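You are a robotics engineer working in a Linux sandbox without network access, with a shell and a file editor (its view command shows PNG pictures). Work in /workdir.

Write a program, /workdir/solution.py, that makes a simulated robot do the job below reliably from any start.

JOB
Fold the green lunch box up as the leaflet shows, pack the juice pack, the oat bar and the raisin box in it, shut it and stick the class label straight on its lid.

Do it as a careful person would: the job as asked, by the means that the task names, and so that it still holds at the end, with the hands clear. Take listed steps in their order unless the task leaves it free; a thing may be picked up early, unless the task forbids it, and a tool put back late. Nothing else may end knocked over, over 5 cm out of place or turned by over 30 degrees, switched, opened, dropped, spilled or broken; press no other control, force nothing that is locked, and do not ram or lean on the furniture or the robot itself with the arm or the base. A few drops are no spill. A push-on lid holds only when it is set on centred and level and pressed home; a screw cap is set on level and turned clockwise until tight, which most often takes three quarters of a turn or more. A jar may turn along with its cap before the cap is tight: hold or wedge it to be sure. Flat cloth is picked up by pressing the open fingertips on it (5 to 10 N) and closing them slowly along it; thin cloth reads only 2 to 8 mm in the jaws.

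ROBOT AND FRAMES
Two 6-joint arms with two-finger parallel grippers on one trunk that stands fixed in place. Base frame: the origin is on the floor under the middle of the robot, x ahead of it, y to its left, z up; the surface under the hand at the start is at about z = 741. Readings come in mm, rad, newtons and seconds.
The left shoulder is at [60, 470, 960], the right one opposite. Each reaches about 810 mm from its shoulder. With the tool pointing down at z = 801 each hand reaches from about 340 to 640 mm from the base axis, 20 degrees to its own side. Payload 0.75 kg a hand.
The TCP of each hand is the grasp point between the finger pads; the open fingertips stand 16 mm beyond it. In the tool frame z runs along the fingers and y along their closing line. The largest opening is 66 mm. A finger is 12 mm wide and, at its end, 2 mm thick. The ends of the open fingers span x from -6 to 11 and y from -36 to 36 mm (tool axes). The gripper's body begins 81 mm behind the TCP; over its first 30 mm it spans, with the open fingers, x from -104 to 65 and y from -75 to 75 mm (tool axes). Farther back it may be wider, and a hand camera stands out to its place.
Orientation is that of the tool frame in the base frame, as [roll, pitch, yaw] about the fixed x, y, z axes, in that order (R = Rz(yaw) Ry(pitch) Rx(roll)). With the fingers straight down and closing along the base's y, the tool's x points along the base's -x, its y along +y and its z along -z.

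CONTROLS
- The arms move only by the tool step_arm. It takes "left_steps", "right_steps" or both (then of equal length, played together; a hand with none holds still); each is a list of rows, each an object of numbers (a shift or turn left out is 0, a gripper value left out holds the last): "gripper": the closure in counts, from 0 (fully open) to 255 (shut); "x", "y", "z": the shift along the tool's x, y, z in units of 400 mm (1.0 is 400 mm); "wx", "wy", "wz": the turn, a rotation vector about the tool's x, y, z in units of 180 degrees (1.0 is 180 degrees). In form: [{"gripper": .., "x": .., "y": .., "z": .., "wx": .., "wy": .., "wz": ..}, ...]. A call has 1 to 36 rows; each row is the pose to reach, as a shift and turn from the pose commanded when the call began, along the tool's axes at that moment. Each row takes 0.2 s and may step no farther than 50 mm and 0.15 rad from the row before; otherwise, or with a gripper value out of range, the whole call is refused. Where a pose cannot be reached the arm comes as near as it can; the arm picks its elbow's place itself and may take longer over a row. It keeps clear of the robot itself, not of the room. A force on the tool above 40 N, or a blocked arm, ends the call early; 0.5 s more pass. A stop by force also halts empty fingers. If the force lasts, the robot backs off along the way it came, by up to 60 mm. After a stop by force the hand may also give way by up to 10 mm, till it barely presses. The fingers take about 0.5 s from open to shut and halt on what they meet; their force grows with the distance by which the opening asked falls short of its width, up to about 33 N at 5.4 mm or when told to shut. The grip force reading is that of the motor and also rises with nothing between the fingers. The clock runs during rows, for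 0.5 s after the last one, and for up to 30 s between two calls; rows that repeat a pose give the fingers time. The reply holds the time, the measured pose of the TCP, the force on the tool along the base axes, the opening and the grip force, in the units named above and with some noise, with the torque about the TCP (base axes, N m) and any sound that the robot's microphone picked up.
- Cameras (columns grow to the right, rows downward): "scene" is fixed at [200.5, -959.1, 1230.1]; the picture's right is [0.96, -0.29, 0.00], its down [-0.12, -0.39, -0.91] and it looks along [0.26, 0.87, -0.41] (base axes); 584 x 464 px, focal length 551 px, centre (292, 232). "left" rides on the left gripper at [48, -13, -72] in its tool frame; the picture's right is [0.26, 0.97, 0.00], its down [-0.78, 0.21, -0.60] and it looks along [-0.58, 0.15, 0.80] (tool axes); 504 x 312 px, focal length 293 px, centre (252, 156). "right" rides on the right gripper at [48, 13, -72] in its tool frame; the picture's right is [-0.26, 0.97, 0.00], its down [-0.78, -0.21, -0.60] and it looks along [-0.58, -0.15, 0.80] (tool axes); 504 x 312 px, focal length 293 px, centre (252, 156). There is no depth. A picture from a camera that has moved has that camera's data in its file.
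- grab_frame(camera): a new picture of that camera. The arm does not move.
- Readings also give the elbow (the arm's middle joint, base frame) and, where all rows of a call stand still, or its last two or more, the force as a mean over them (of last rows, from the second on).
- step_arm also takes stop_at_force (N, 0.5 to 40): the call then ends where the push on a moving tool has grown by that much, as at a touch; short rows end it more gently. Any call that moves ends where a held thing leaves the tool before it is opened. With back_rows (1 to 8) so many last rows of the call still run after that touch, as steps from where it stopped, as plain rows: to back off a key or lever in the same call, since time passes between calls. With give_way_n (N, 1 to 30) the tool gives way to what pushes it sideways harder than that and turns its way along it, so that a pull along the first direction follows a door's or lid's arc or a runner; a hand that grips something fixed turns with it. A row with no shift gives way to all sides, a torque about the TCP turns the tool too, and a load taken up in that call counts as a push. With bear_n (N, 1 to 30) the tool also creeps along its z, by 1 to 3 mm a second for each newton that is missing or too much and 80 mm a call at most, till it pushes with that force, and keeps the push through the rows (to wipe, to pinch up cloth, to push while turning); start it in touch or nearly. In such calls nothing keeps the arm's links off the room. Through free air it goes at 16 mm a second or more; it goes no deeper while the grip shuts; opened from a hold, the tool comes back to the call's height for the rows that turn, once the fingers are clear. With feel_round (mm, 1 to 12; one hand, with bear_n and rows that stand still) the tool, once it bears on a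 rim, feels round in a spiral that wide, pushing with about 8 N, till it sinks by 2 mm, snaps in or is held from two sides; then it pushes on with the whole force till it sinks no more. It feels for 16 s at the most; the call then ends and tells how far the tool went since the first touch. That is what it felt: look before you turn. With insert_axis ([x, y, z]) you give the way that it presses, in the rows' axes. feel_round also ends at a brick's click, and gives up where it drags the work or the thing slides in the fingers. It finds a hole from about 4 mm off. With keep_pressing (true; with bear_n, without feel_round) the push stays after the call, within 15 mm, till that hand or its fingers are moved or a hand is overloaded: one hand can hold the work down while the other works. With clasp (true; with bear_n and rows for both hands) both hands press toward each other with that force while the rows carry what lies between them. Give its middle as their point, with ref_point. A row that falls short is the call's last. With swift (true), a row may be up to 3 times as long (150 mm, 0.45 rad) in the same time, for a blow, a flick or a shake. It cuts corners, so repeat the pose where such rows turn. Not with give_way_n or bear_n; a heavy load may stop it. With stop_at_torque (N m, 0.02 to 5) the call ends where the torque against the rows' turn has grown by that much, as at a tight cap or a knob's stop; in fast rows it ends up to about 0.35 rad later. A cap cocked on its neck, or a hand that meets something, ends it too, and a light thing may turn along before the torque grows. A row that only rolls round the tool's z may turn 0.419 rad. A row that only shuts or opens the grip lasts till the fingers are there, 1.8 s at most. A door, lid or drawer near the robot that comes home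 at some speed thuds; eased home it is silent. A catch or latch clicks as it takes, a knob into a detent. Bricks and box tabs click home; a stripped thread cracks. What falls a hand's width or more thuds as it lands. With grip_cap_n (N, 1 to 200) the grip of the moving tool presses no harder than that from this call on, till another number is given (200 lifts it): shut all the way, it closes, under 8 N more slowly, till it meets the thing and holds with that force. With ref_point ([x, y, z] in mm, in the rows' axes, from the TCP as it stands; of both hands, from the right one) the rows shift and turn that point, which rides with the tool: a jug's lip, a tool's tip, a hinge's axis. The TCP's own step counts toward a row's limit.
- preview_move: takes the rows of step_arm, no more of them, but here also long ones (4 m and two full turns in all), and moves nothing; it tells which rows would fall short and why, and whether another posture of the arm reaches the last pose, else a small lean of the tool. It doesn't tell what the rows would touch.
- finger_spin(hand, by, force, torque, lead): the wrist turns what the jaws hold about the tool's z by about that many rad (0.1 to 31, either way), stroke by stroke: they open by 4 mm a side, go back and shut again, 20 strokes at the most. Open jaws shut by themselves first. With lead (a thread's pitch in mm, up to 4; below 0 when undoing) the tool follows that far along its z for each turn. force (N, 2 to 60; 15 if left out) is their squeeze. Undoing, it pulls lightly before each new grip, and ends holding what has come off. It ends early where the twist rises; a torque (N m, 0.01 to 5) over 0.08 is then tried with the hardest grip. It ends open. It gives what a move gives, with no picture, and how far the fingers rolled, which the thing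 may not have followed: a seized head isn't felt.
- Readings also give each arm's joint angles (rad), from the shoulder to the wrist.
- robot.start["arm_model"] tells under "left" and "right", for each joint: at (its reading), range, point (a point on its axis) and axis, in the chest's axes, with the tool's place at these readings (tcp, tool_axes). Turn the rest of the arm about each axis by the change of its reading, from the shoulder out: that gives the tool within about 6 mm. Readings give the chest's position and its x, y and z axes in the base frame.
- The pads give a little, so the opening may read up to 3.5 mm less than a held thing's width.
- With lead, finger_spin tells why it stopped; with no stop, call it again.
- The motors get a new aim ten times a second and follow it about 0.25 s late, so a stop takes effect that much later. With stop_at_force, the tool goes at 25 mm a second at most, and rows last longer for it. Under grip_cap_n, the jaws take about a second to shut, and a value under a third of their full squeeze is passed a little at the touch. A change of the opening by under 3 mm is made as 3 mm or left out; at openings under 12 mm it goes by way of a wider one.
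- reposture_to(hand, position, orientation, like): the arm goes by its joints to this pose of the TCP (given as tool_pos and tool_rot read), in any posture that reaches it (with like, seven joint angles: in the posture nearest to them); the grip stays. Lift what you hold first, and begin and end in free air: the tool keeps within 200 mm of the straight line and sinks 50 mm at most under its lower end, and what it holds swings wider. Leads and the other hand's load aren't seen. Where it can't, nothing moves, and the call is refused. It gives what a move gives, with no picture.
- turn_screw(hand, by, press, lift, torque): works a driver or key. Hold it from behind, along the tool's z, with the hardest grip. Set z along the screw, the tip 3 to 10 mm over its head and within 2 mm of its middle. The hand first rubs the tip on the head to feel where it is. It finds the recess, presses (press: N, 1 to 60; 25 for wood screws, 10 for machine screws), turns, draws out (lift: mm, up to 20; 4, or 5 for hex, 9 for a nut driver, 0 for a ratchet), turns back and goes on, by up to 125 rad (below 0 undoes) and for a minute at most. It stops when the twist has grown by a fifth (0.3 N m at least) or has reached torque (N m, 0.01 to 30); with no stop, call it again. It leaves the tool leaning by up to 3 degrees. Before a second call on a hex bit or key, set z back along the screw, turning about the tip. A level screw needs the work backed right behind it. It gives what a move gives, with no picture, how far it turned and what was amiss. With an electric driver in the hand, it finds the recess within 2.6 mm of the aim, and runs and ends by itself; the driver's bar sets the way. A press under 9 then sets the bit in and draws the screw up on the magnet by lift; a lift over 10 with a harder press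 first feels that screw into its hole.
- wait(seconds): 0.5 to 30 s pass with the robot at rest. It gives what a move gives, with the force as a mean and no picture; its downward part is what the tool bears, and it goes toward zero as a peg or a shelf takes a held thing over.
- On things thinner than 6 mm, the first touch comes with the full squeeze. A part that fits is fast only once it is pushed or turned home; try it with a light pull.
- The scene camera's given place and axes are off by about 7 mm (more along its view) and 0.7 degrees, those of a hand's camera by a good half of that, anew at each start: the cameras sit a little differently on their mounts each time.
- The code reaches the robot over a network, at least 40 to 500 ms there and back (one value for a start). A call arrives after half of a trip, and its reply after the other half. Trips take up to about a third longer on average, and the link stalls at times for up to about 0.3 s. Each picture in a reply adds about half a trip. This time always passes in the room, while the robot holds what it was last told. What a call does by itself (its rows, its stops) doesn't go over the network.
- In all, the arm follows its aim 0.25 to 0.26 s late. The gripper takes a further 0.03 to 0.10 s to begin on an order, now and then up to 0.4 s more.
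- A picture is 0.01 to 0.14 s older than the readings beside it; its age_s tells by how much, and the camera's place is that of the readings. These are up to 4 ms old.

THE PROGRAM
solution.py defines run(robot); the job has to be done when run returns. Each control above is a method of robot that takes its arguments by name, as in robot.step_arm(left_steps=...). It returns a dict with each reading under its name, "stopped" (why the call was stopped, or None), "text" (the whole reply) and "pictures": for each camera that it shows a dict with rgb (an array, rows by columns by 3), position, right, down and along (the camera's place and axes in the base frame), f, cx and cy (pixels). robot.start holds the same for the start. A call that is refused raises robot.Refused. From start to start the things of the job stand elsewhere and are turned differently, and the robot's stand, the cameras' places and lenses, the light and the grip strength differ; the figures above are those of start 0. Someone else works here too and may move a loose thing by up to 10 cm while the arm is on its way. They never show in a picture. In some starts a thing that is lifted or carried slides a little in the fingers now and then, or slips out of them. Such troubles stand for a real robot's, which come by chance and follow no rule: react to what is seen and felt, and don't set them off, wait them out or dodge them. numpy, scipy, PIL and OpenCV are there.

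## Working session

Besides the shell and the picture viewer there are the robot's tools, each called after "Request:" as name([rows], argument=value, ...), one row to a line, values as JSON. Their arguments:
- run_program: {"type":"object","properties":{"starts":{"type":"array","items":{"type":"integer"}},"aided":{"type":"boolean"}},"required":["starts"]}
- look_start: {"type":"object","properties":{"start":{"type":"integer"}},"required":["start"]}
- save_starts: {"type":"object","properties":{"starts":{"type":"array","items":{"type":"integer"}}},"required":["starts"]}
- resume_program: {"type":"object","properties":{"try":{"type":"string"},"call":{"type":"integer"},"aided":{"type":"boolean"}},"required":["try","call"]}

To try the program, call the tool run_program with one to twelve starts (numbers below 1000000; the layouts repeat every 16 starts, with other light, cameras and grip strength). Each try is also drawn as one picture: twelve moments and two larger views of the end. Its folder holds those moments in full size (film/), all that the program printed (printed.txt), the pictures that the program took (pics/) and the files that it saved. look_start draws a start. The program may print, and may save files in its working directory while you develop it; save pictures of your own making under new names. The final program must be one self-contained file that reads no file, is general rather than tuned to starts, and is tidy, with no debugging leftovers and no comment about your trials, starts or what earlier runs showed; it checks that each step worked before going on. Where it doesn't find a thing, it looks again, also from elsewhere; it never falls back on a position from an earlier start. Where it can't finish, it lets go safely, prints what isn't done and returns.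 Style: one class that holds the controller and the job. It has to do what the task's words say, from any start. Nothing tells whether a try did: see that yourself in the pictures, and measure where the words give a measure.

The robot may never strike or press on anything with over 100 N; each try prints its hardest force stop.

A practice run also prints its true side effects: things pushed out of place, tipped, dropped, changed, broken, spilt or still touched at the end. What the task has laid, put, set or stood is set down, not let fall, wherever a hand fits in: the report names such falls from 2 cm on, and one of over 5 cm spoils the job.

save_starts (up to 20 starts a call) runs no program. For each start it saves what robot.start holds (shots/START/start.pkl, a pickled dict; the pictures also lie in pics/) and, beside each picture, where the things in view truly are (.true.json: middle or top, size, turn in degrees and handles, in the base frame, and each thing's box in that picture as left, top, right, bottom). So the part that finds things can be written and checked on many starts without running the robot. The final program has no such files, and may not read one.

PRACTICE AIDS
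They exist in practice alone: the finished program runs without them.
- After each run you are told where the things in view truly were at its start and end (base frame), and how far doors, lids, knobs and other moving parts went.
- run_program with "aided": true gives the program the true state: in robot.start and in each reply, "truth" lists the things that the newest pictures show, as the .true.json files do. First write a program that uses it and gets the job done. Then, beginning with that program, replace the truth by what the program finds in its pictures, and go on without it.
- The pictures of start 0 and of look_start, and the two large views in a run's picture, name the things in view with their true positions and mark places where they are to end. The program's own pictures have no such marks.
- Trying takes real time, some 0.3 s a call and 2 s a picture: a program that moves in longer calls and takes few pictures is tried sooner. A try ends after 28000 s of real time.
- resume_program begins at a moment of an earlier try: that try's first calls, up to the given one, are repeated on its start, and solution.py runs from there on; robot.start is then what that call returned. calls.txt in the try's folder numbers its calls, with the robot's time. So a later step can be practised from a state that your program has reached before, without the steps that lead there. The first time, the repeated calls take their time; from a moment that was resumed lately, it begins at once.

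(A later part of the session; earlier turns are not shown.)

View /tmp/a.png

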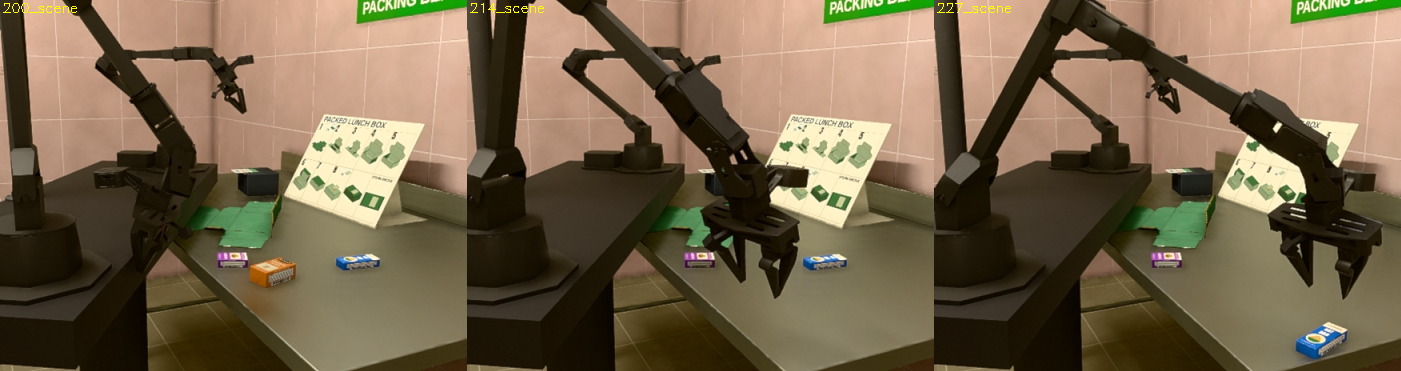

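```bash
cd /workdir; cat > /tmp/sh.py <<'E'
import cv2,numpy as np,sys
def sheet(d,names,cols,out,k=.8):
    ims=[]
    for n in names:
        im=cv2.resize(cv2.imread(f'/workdir/runs/{d}/pics/{n}.png'),None,fx=k,fy=k,interpolation=cv2.INTER_AREA); cv2.putText(im,n,(2,12),0,.45,(0,255,255),1); ims.append(im)
    h=max(i.shape[0] for i in ims);w=max(i.shape[1] for i in ims)
    W=np.zeros((h*((len(ims)+cols-1)//cols),w*cols,3),np.uint8)
    for k,i in enumerate(ims): W[h*(k//cols):][:i.shape[0],w*(k%cols):][:,:i.shape[1]]=i
    cv2.imwrite(out,W)
sheet(sys.argv[1],sys.argv[4:],int(sys.argv[2]),'/tmp/a.png',float(sys.argv[3]))
E
python3 /tmp/sh.py 158_start94 3 .75 654_right 663_right 664_scene 667_right 668_scene 670_right 675_right 680_right 684_right; cd dev; python3 ed.py observe doubt explains travel; grep -n "def " src/30_sight.py
```

```text
    def observe(self, views, doubts=None, scales=(5, 2.5, 1, 1)):
        """Updates the estimate from the views. The doubts give, for some creases, the largest angle that they may have."""
        doubts = doubts or {}
        self.doubt(doubts)
        for lost in (False, True):
            state = self.state
            if lost:
                self.loosen(slide=40)
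                state = self.search(views, state, 130, np.arange(-40, 41, 8))
            state, covariance = self.refine(views, state, doubts, scales)
            for _ in range(2 * self.explains(views, state, 0.3)):
                name, better = self.stray_crease(views, state)
                if not name:
                    break
                self.doubt([name])
                state, covariance = self.fit(views, better, scales, self.panels)
            if self.explains(views, state, 0.4) and not self.explains(views, state, 0.87):
                self.loosen(5, 0)
                nudged = [state + np.pad(polar(7, state[YAW] + way), (0, STATES - 2)) for way in range(0, 360, 90)]
                fits = [(state, covariance)] + [self.refine(views, guess, doubts, (1, 1, 1)) for guess in nudged]
                state, covariance = max(fits, key=lambda fit: self.likeness(views, fit[0]) + 150 * (fit is fits[0]))
            if self.explains(views, state, 0.6):
                self.state, self.covariance = state, covariance
                return True
        return False

    def doubt(self, names):
        for name in names:
            self.covariance[self.panels[name].index, self.panels[name].index] += 20 ** 2

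    def explains(self, views, state, share, crease=None):
        """Whether that share of the rims shows where a guess has them: all rims, or those that a crease moves."""
        expected, found = sum(self.agreement(view, state, self.carried_by(crease) if crease else self.panels) for view in views)
        return found > max(share * expected, 6 if crease else 15)

    def travel(self, hand, goal, opening=OPEN):
        """Takes a hand to a true posture and makes it the working hand."""
        if hand != self.hand:
            self.park(self.hand)
        opening = self.opening[hand] if self.load else opening
        qs = self.route(hand, goal, opening) - self.offsets(hand)
        self.hand = hand
        self.drive(hand, qs, [opening] * len(qs))
        if hand in self.adrift or np.abs(self.read_joints(hand) - qs[-1]).max() > 0.2:
            self.reposture(hand, qs[-1])

3:    def edges(self, view, state, names):
35:    def silhouette(self, view, state):
42:    def match(self, view, pixels, normals, scale):
59:    def twists(self, view, state):
63:        def about(axis, point):
80:    def residuals(self, view, state, names, scale):
97:    def fit(self, views, state, scales, names):
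121:    def agreement(self, view, state, names, tolerance=2.5):
131:    def explains(self, views, state, share, crease=None):
136:    def likeness(self, views, state):
141:    def search(self, views, state, reach, yaws):
156:    def scan(self, views, state, name, most):
158:        def merit(angle):
164:    def stray_crease(self, views, state):
175:    def refine(self, views, state, doubts, scales):
183:    def loosen(self, slide=6.0, bend=2.0):
191:    def doubt(self, names):
195:    def observe(self, views, doubts=None, scales=(5, 2.5, 1, 1)):
221:    def find_box(self, views):
239:    def review(self, doubts=None, slide=6.0):
259:    def expect(self, angles, beyond=40, slide=12):
265:    def track(self, angles, slide):
```

View /tmp/a.png

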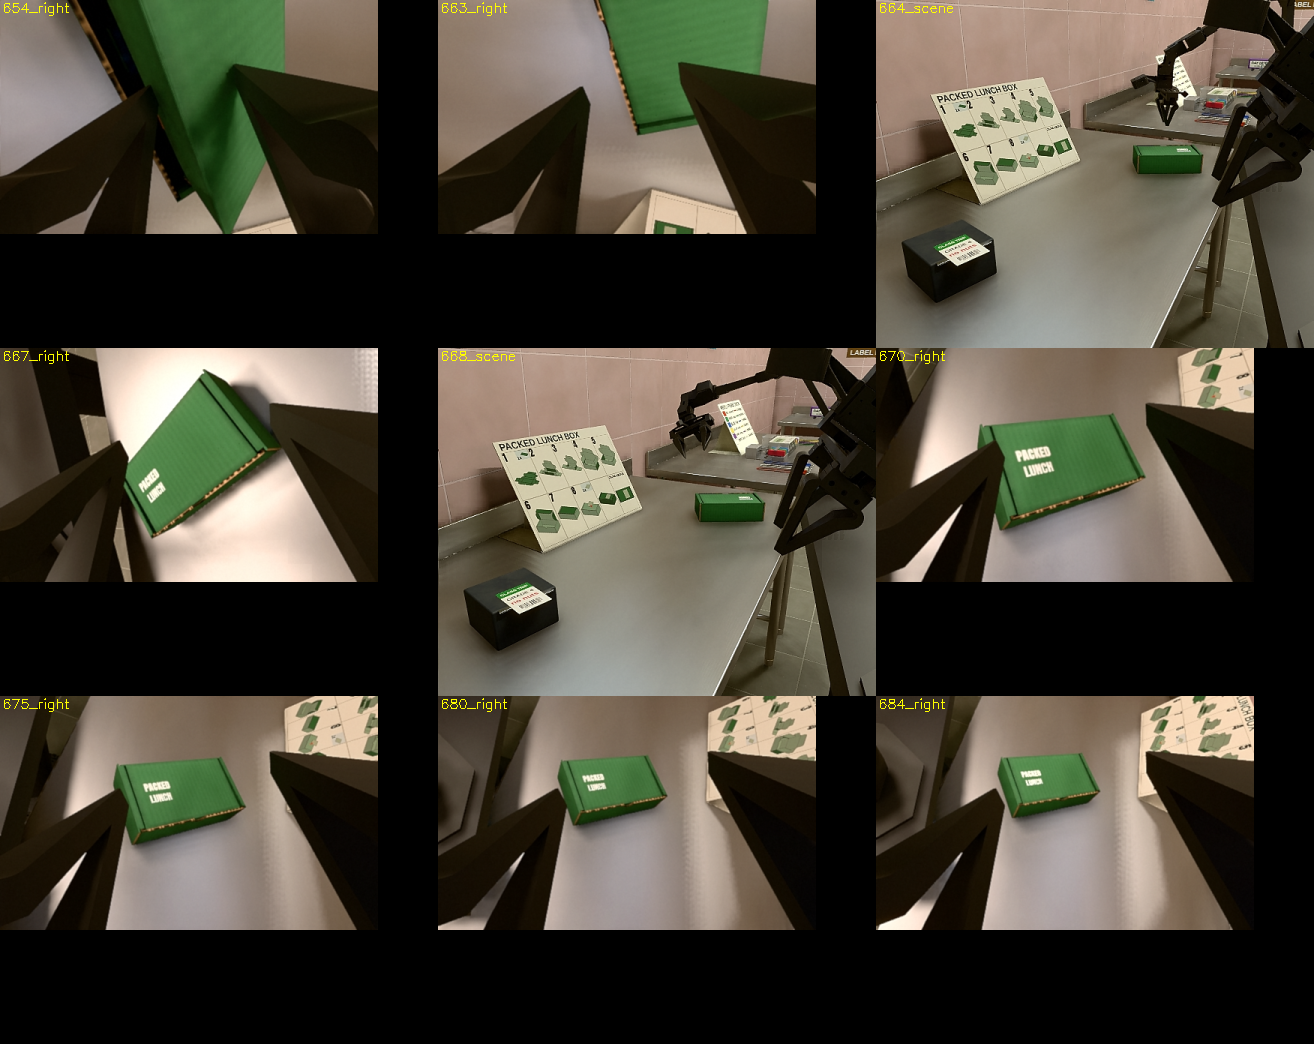

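```bash
cd /workdir/dev; python3 ed.py scan stray_crease refine likeness locked_creases prepare agreement; cat ../runs/158_start94/pics/670_right.json | tr -d ' \n' | cut -c1-600; echo; grep -h -A3 "lid=9[01] fl=8[89]\|lid=90 fl=9" ../runs/14[018]_*/out.txt | grep "^obs" | grep -o "mv [^|]*" | grep "fl:\|lid:" | tr '\n' ';'
```

```text
    def scan(self, views, state, name, most):
        """The guess with one crease at the angle that explains the views best."""
        def merit(angle):
            return self.likeness(views, self.bent({name: angle}, state)) - 3 * abs(angle - self.angle(name))

        least = -18 * (self.angle(self.panels[name].parent) > 45)
        return self.bent({name: max(spread(least, most, 3), key=merit)}, state)

    def stray_crease(self, views, state):
        """A crease that stands clearly elsewhere than a guess has it, or None, and the guess put right."""
        options = [(self.likeness(views, state) + 500, None, state)]
        for name in list(self.panels)[1:]:
            expected, found = sum(self.agreement(view, state, self.carried_by(name)) for view in views)
            if found < 0.5 * expected - 3 and name not in self.locked_creases():
                better = self.scan(views, state, name, 105)
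                if np.abs(better - state).max() > 8:
                    options.append((self.likeness(views, better), name, better))
        return max(options, key=lambda option: option[0])[1:]

    def refine(self, views, state, doubts, scales):
        """Fits a guess to the views: first the panels that are not in doubt, then the creases that are, then all."""
        if doubts:
            state = self.fit(views, state, scales[:-1], set(self.panels).difference(*map(self.carried_by, doubts)))[0]
        for name in list(doubts) * min(len(doubts), 2):
            state = self.scan(views, state, name, doubts[name])
        return self.fit(views, state, scales, self.panels)

    def likeness(self, views, state):
        """How well a guess explains the views, by area and by edges."""
        return sum((view.vote * self.silhouette(view, state)).sum() + self.agreement(view, state, self.panels) @ (-25, 60)
                   for view in views)

    def locked_creases(self, sides=None):
        """The creases that the locked side walls, or the given ones, hold fast, with their angles."""
        return {f'{side} {part}' if part in SIDE_PANELS else part: angle
                for side in sides or self.done & set(SIDES) for part, angle in LOCKED.items()}

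    def prepare(self, camera, picture):
        """A picture with its colours balanced, and what is needed to draw the scene into it."""
        rgb = cv2.GaussianBlur(np.float32(picture['rgb']), (0, 0), 0.7)
        grey = rgb[(rgb.min(2) > 50) & (rgb.max(2) < 245) & (rgb[..., 1] < 1.12 * rgb[..., 0]) & (rgb.min(2) > 0.6 * rgb.max(2))]
        if len(grey) > 10000:
            self.casts[camera].append(np.median(grey / grey[:, 1:2], axis=0))
        rgb /= np.median(self.casts[camera] or [np.ones(3)], axis=0)
        red, green, blue = np.moveaxis(rgb, 2, 0)
        excess = np.minimum(green - red, 3 * (green - blue))
        card = np.clip((excess / (green + 8) - 0.06) / 0.28, 0, 1)
        mount = frame(np.array(picture['position'], float), np.array(picture['along']), np.array(picture['down']))
        joints = {hand: self.read_joints(hand) for hand in HANDS}
        if camera in HANDS:
            mount = inv(self.forward(camera, joints[camera])) @ mount
        return SimpleNamespace(
            camera=camera, rgb=rgb, excess=excess, card=card, mount=mount, joints=joints, jitter=np.zeros(6),
            vote=(2 * card - 1) * np.clip((rgb.max(2) - 30) / 25, 0, 1), focal=picture['f'],
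            centre=vec(picture['cx'], picture['cy']) - 0.5, widths={hand: self.reply[hand + '_gripper_width'] for hand in HANDS})

    def agreement(self, view, state, names, tolerance=2.5):
        """The length of rim that should show, and how much of it does. In deep shade it need not show."""
        _, pixels, normals, weights, _ = self.edges(view, state, names)
        if not len(pixels):
            return np.zeros(2)
        offsets, clearness = self.match(view, pixels, normals, 1)
        found = np.clip(clearness / 0.25, 0, 1) * np.exp(-0.5 * (offsets / tolerance) ** 2)
        lit = self.sample(view.rgb, (pixels - 3 * normals)[None])[0].max(1) > 35
        return vec(weights @ np.maximum(lit, found), weights @ found)

{"position":[277.8,-505.9,1019.5],"right":[0.9175,-0.1122,0.3817],"down":[0.0741,-0.8944,-0.4411],"along":[0.3909,0.433,-0.8123],"f":292.6,"cx":252.0,"cy":156.0,"age_s":0.018}

mv 0 0 fl:86 ;mv 2 1 lid:84 ;mv 17 2 lid:93 ;mv 3 1 lid:87 ;mv 1 -1 lid:84 ;mv 0 -0 lid:81 fl:95 ;mv 4 0 lid:83 ;mv 12 1 lid:86 ;mv 0 0 fl:79 ;mv 0 -0 lid:83 fl:90 ;mv 3 0 lid:93 ;mv 1 0 fl:86 ;mv 1 -0 lid:92 ;mv 3 1 lid:82 ;mv 1 -0 fl:99 ;mv 1 0 lid:83 ;mv 1 -1 fl:86 ;mv 1 1 fl:85 ;
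```

```bash
cd /workdir/dev; cat > _e.py <<'E'
from ed import *
rep('''            return dict(enter=[self.at_tip(shift(height * Z) @ pose, 0) for height in (70, 20, 0)])

        def bears(waypoint, push):
            self.move([waypoint], dwell=2, push=push)
            return push + self.held_up(waypoint) / self.softness() > 8

        def act(legs, **_):
            self.move(legs['enter'][:2], stride=15)
            try:
                self.move(legs['enter'][2:], stride=5)
                found = any(bears(legs['enter'][-1], push) for push in (6, 12, 18))
            except Setback:
                found = True
''','''            return dict(enter=[self.at_tip(shift(height * Z) @ pose, 0) for height in (70, 20, 0)],
                        sink=[self.at_tip(shift(-30 * Z) @ pose, 0)])

        def bears(waypoint, push):
            self.move([waypoint], dwell=2, push=push)
            return self.held_up(waypoint) > max(self.softness() * (8 - push), -15)

        def act(legs, **_):
            self.move(legs['enter'][:2], stride=15)
            found = False
            with contextlib.suppress(Setback):
                self.move(legs['enter'][2:], stride=5)
                found = any(bears(legs['enter'][-1], push) for push in (6, 12, 18)) and self.hand not in self.adrift
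''')
rep('''"""Touches down at a place. If the table reaches that far, it is known from then on."""''','''"""Touches down at a place. If the table bears the fingertips there, and no call is cut short, it is known that far."""''')
rep('''            self.expect(SHUT, 2)
            if min(map(self.angle, SHUT)) > 75:
                self.state = self.bent(SHUT)
                self.done.add('lid')
''','''            self.expect(SHUT, 2)
''')
rep('''        if self.angle('lid') > 40:
            raise Setback('the lid has sunk too far for the flap to be tucked in')
''','')
rep('''    def shut(self):
        """The shut box cannot be turned, so the lid goes down at a yaw that suits the label, if there is room for that."""
''','''    def check_lid(self):
        """A flap that is tucked in is hidden, so it counts as such unless it clearly shows elsewhere or the lid springs up."""
        self.state = self.bent(SHUT)
        self.expect({'lid': SHUT['lid']}, 2, slide=6)
        if min(map(self.angle, SHUT)) < 72:
            raise Setback('the lid hangs low, but the flap is not tucked in')
        self.state = self.bent(SHUT)
        self.done.add('lid')

    def shut(self):
        """The shut box cannot be turned, so the lid goes down at a yaw that suits the label, if there is room for that."""
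        if self.angle('lid') > 40:
            self.check_lid()
            return
''')
E
python3 _e.py; python3 final.py; awk 'length>130' ../solution.py; cat > /tmp/t1.py <<'E'
exec(open('/workdir/dev/core.py').read())
import re
for d in sorted(glob.glob('/workdir/runs/14[018]_*')):
    try:
        out=open(d+'/out.txt').read()
        if 'shut lid' not in out: continue
        o=out[out.rindex('shut lid'):]; o=o[:o.index('\n  = ')]; k=int(re.findall(r'obs(\d+)',o)[-1])
        R=Replay(d.split('/')[-1]); j=R.at('s'+re.findall(r'DO (\d+) t\d+ shut lid',out)[-1]); V=R.load(k)
        j.observe(V,{'lid':92,'flap':92}); a=[round(j.angle(n)) for n in SHUT]
        j.state=j.bent(SHUT); j.loosen(6,3); ok=j.observe([V[0],V[-1]],{'lid':92}); print(d[-2:],a,[round(j.angle(n)) for n in SHUT],ok,end=' | ',flush=True)
    except Exception as e: print(d[-2:],repr(e)[:60])
E
time python3 /tmp/t1.py
```

```text
46 [84, 89] [84, 90] True | 51 [91, 86] [91, 90] True | 53 [84, 89] [83, 90] True | 54 [91, 89] [90, 90] True | 55 [84, 88] [84, 89] True | 56 [81, 95] [81, 92] True | 57 [102, 86] [90, 90] True | 58 [83, 91] [83, 90] True | 59 [91, 86] [84, 78] True | 61 [91, 86] [91, 90] True | 62 [91, 90] [91, 90] True | 63 [83, 91] [84, 90] True | 64 [92, 86] [91, 90] True | 65 [89, 89] [90, 90] True | 66 [92, 90] [91, 90] True | 68 [92, 90] [92, 90] True | 78 [84, 89] [75, 95] True | 79 [83, 90] [83, 90] True | 80 [91, 90] [90, 90] True | 81 [92, 99] [91, 90] True | 83 [83, 91] [83, 91] True | 84 [84, 91] [84, 90] True | 85 [85, 92] [85, 90] True | 86 [91, 86] [91, 90] True | 87 [91, 85] [91, 90] True | 
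real	3m16.092s
user	3m37.761s
sys	0m0.200s
```

```bash
cd /workdir/dev; sed -i 's/if min(map(self.angle, SHUT)) < 72:/if min(map(self.angle, SHUT)) < 70:/' src/80_shut.py; python3 final.py; cat > /tmp/t1.py <<'E'
exec(open('/workdir/dev/core.py').read())
import re
for d in sorted(glob.glob('/workdir/runs/14[018]_*')+glob.glob('/workdir/runs/137_*')):
    out=open(d+'/out.txt').read(); m=re.findall(r'DO (\d+) t\d+ feel',out)
    if not m: continue
    j=Replay(d.split('/')[-1]).at('s'+m[0]); j.build_robot(); j.tries['feel the table']=0; res=[]
    ch=j.choose
    def choose(st,margin=0):
        old=st._replace(plan=lambda **v:{'enter':st.plan(**v)['enter']}); a,b=bool(ch(old)),bool(ch(st))
        res.append('#' if b else 'x%d,%d '%tuple(st.plan(pitch=0,heading=0)['enter'][0][0][:2,3]) if a else '.')
    j.choose=choose; j.set_aside=lambda *a,**k:None; j.make_room(); print(d[-2:],''.join(res))
E
time python3 /tmp/t1.py
```

```text
45 ########..
46 ######x719,-537 #..
49 ######.x701,-336 ..
50 ##.###.x483,-977 ##
51 ##..##..##
46 ######x719,-536 #..
51 ##..##..##
54 ##..##..##
57 ######..##
59 .#..##..##
60 ######..x239,-386 #
61 ########..
62 #########.
63 ######..##
65 ######.x701,-336 ..
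66 ##.###..##
78 ######x720,-537 #..
79 ######..##
83 ##..##..##
85 .#..##..##
87 #...##..##
real	0m9.277s
user	0m9.358s
sys	0m0.096s
```

```bash
cd /workdir/dev; cp -r src src_v13; python3 final.py; python3 -c "import ast;ast.parse(open('/workdir/solution.py').read())"; awk 'length>130' ../solution.py; grep -c "truth\|CKPT\|open(\|pickle" ../solution.py
```

```text
0
```

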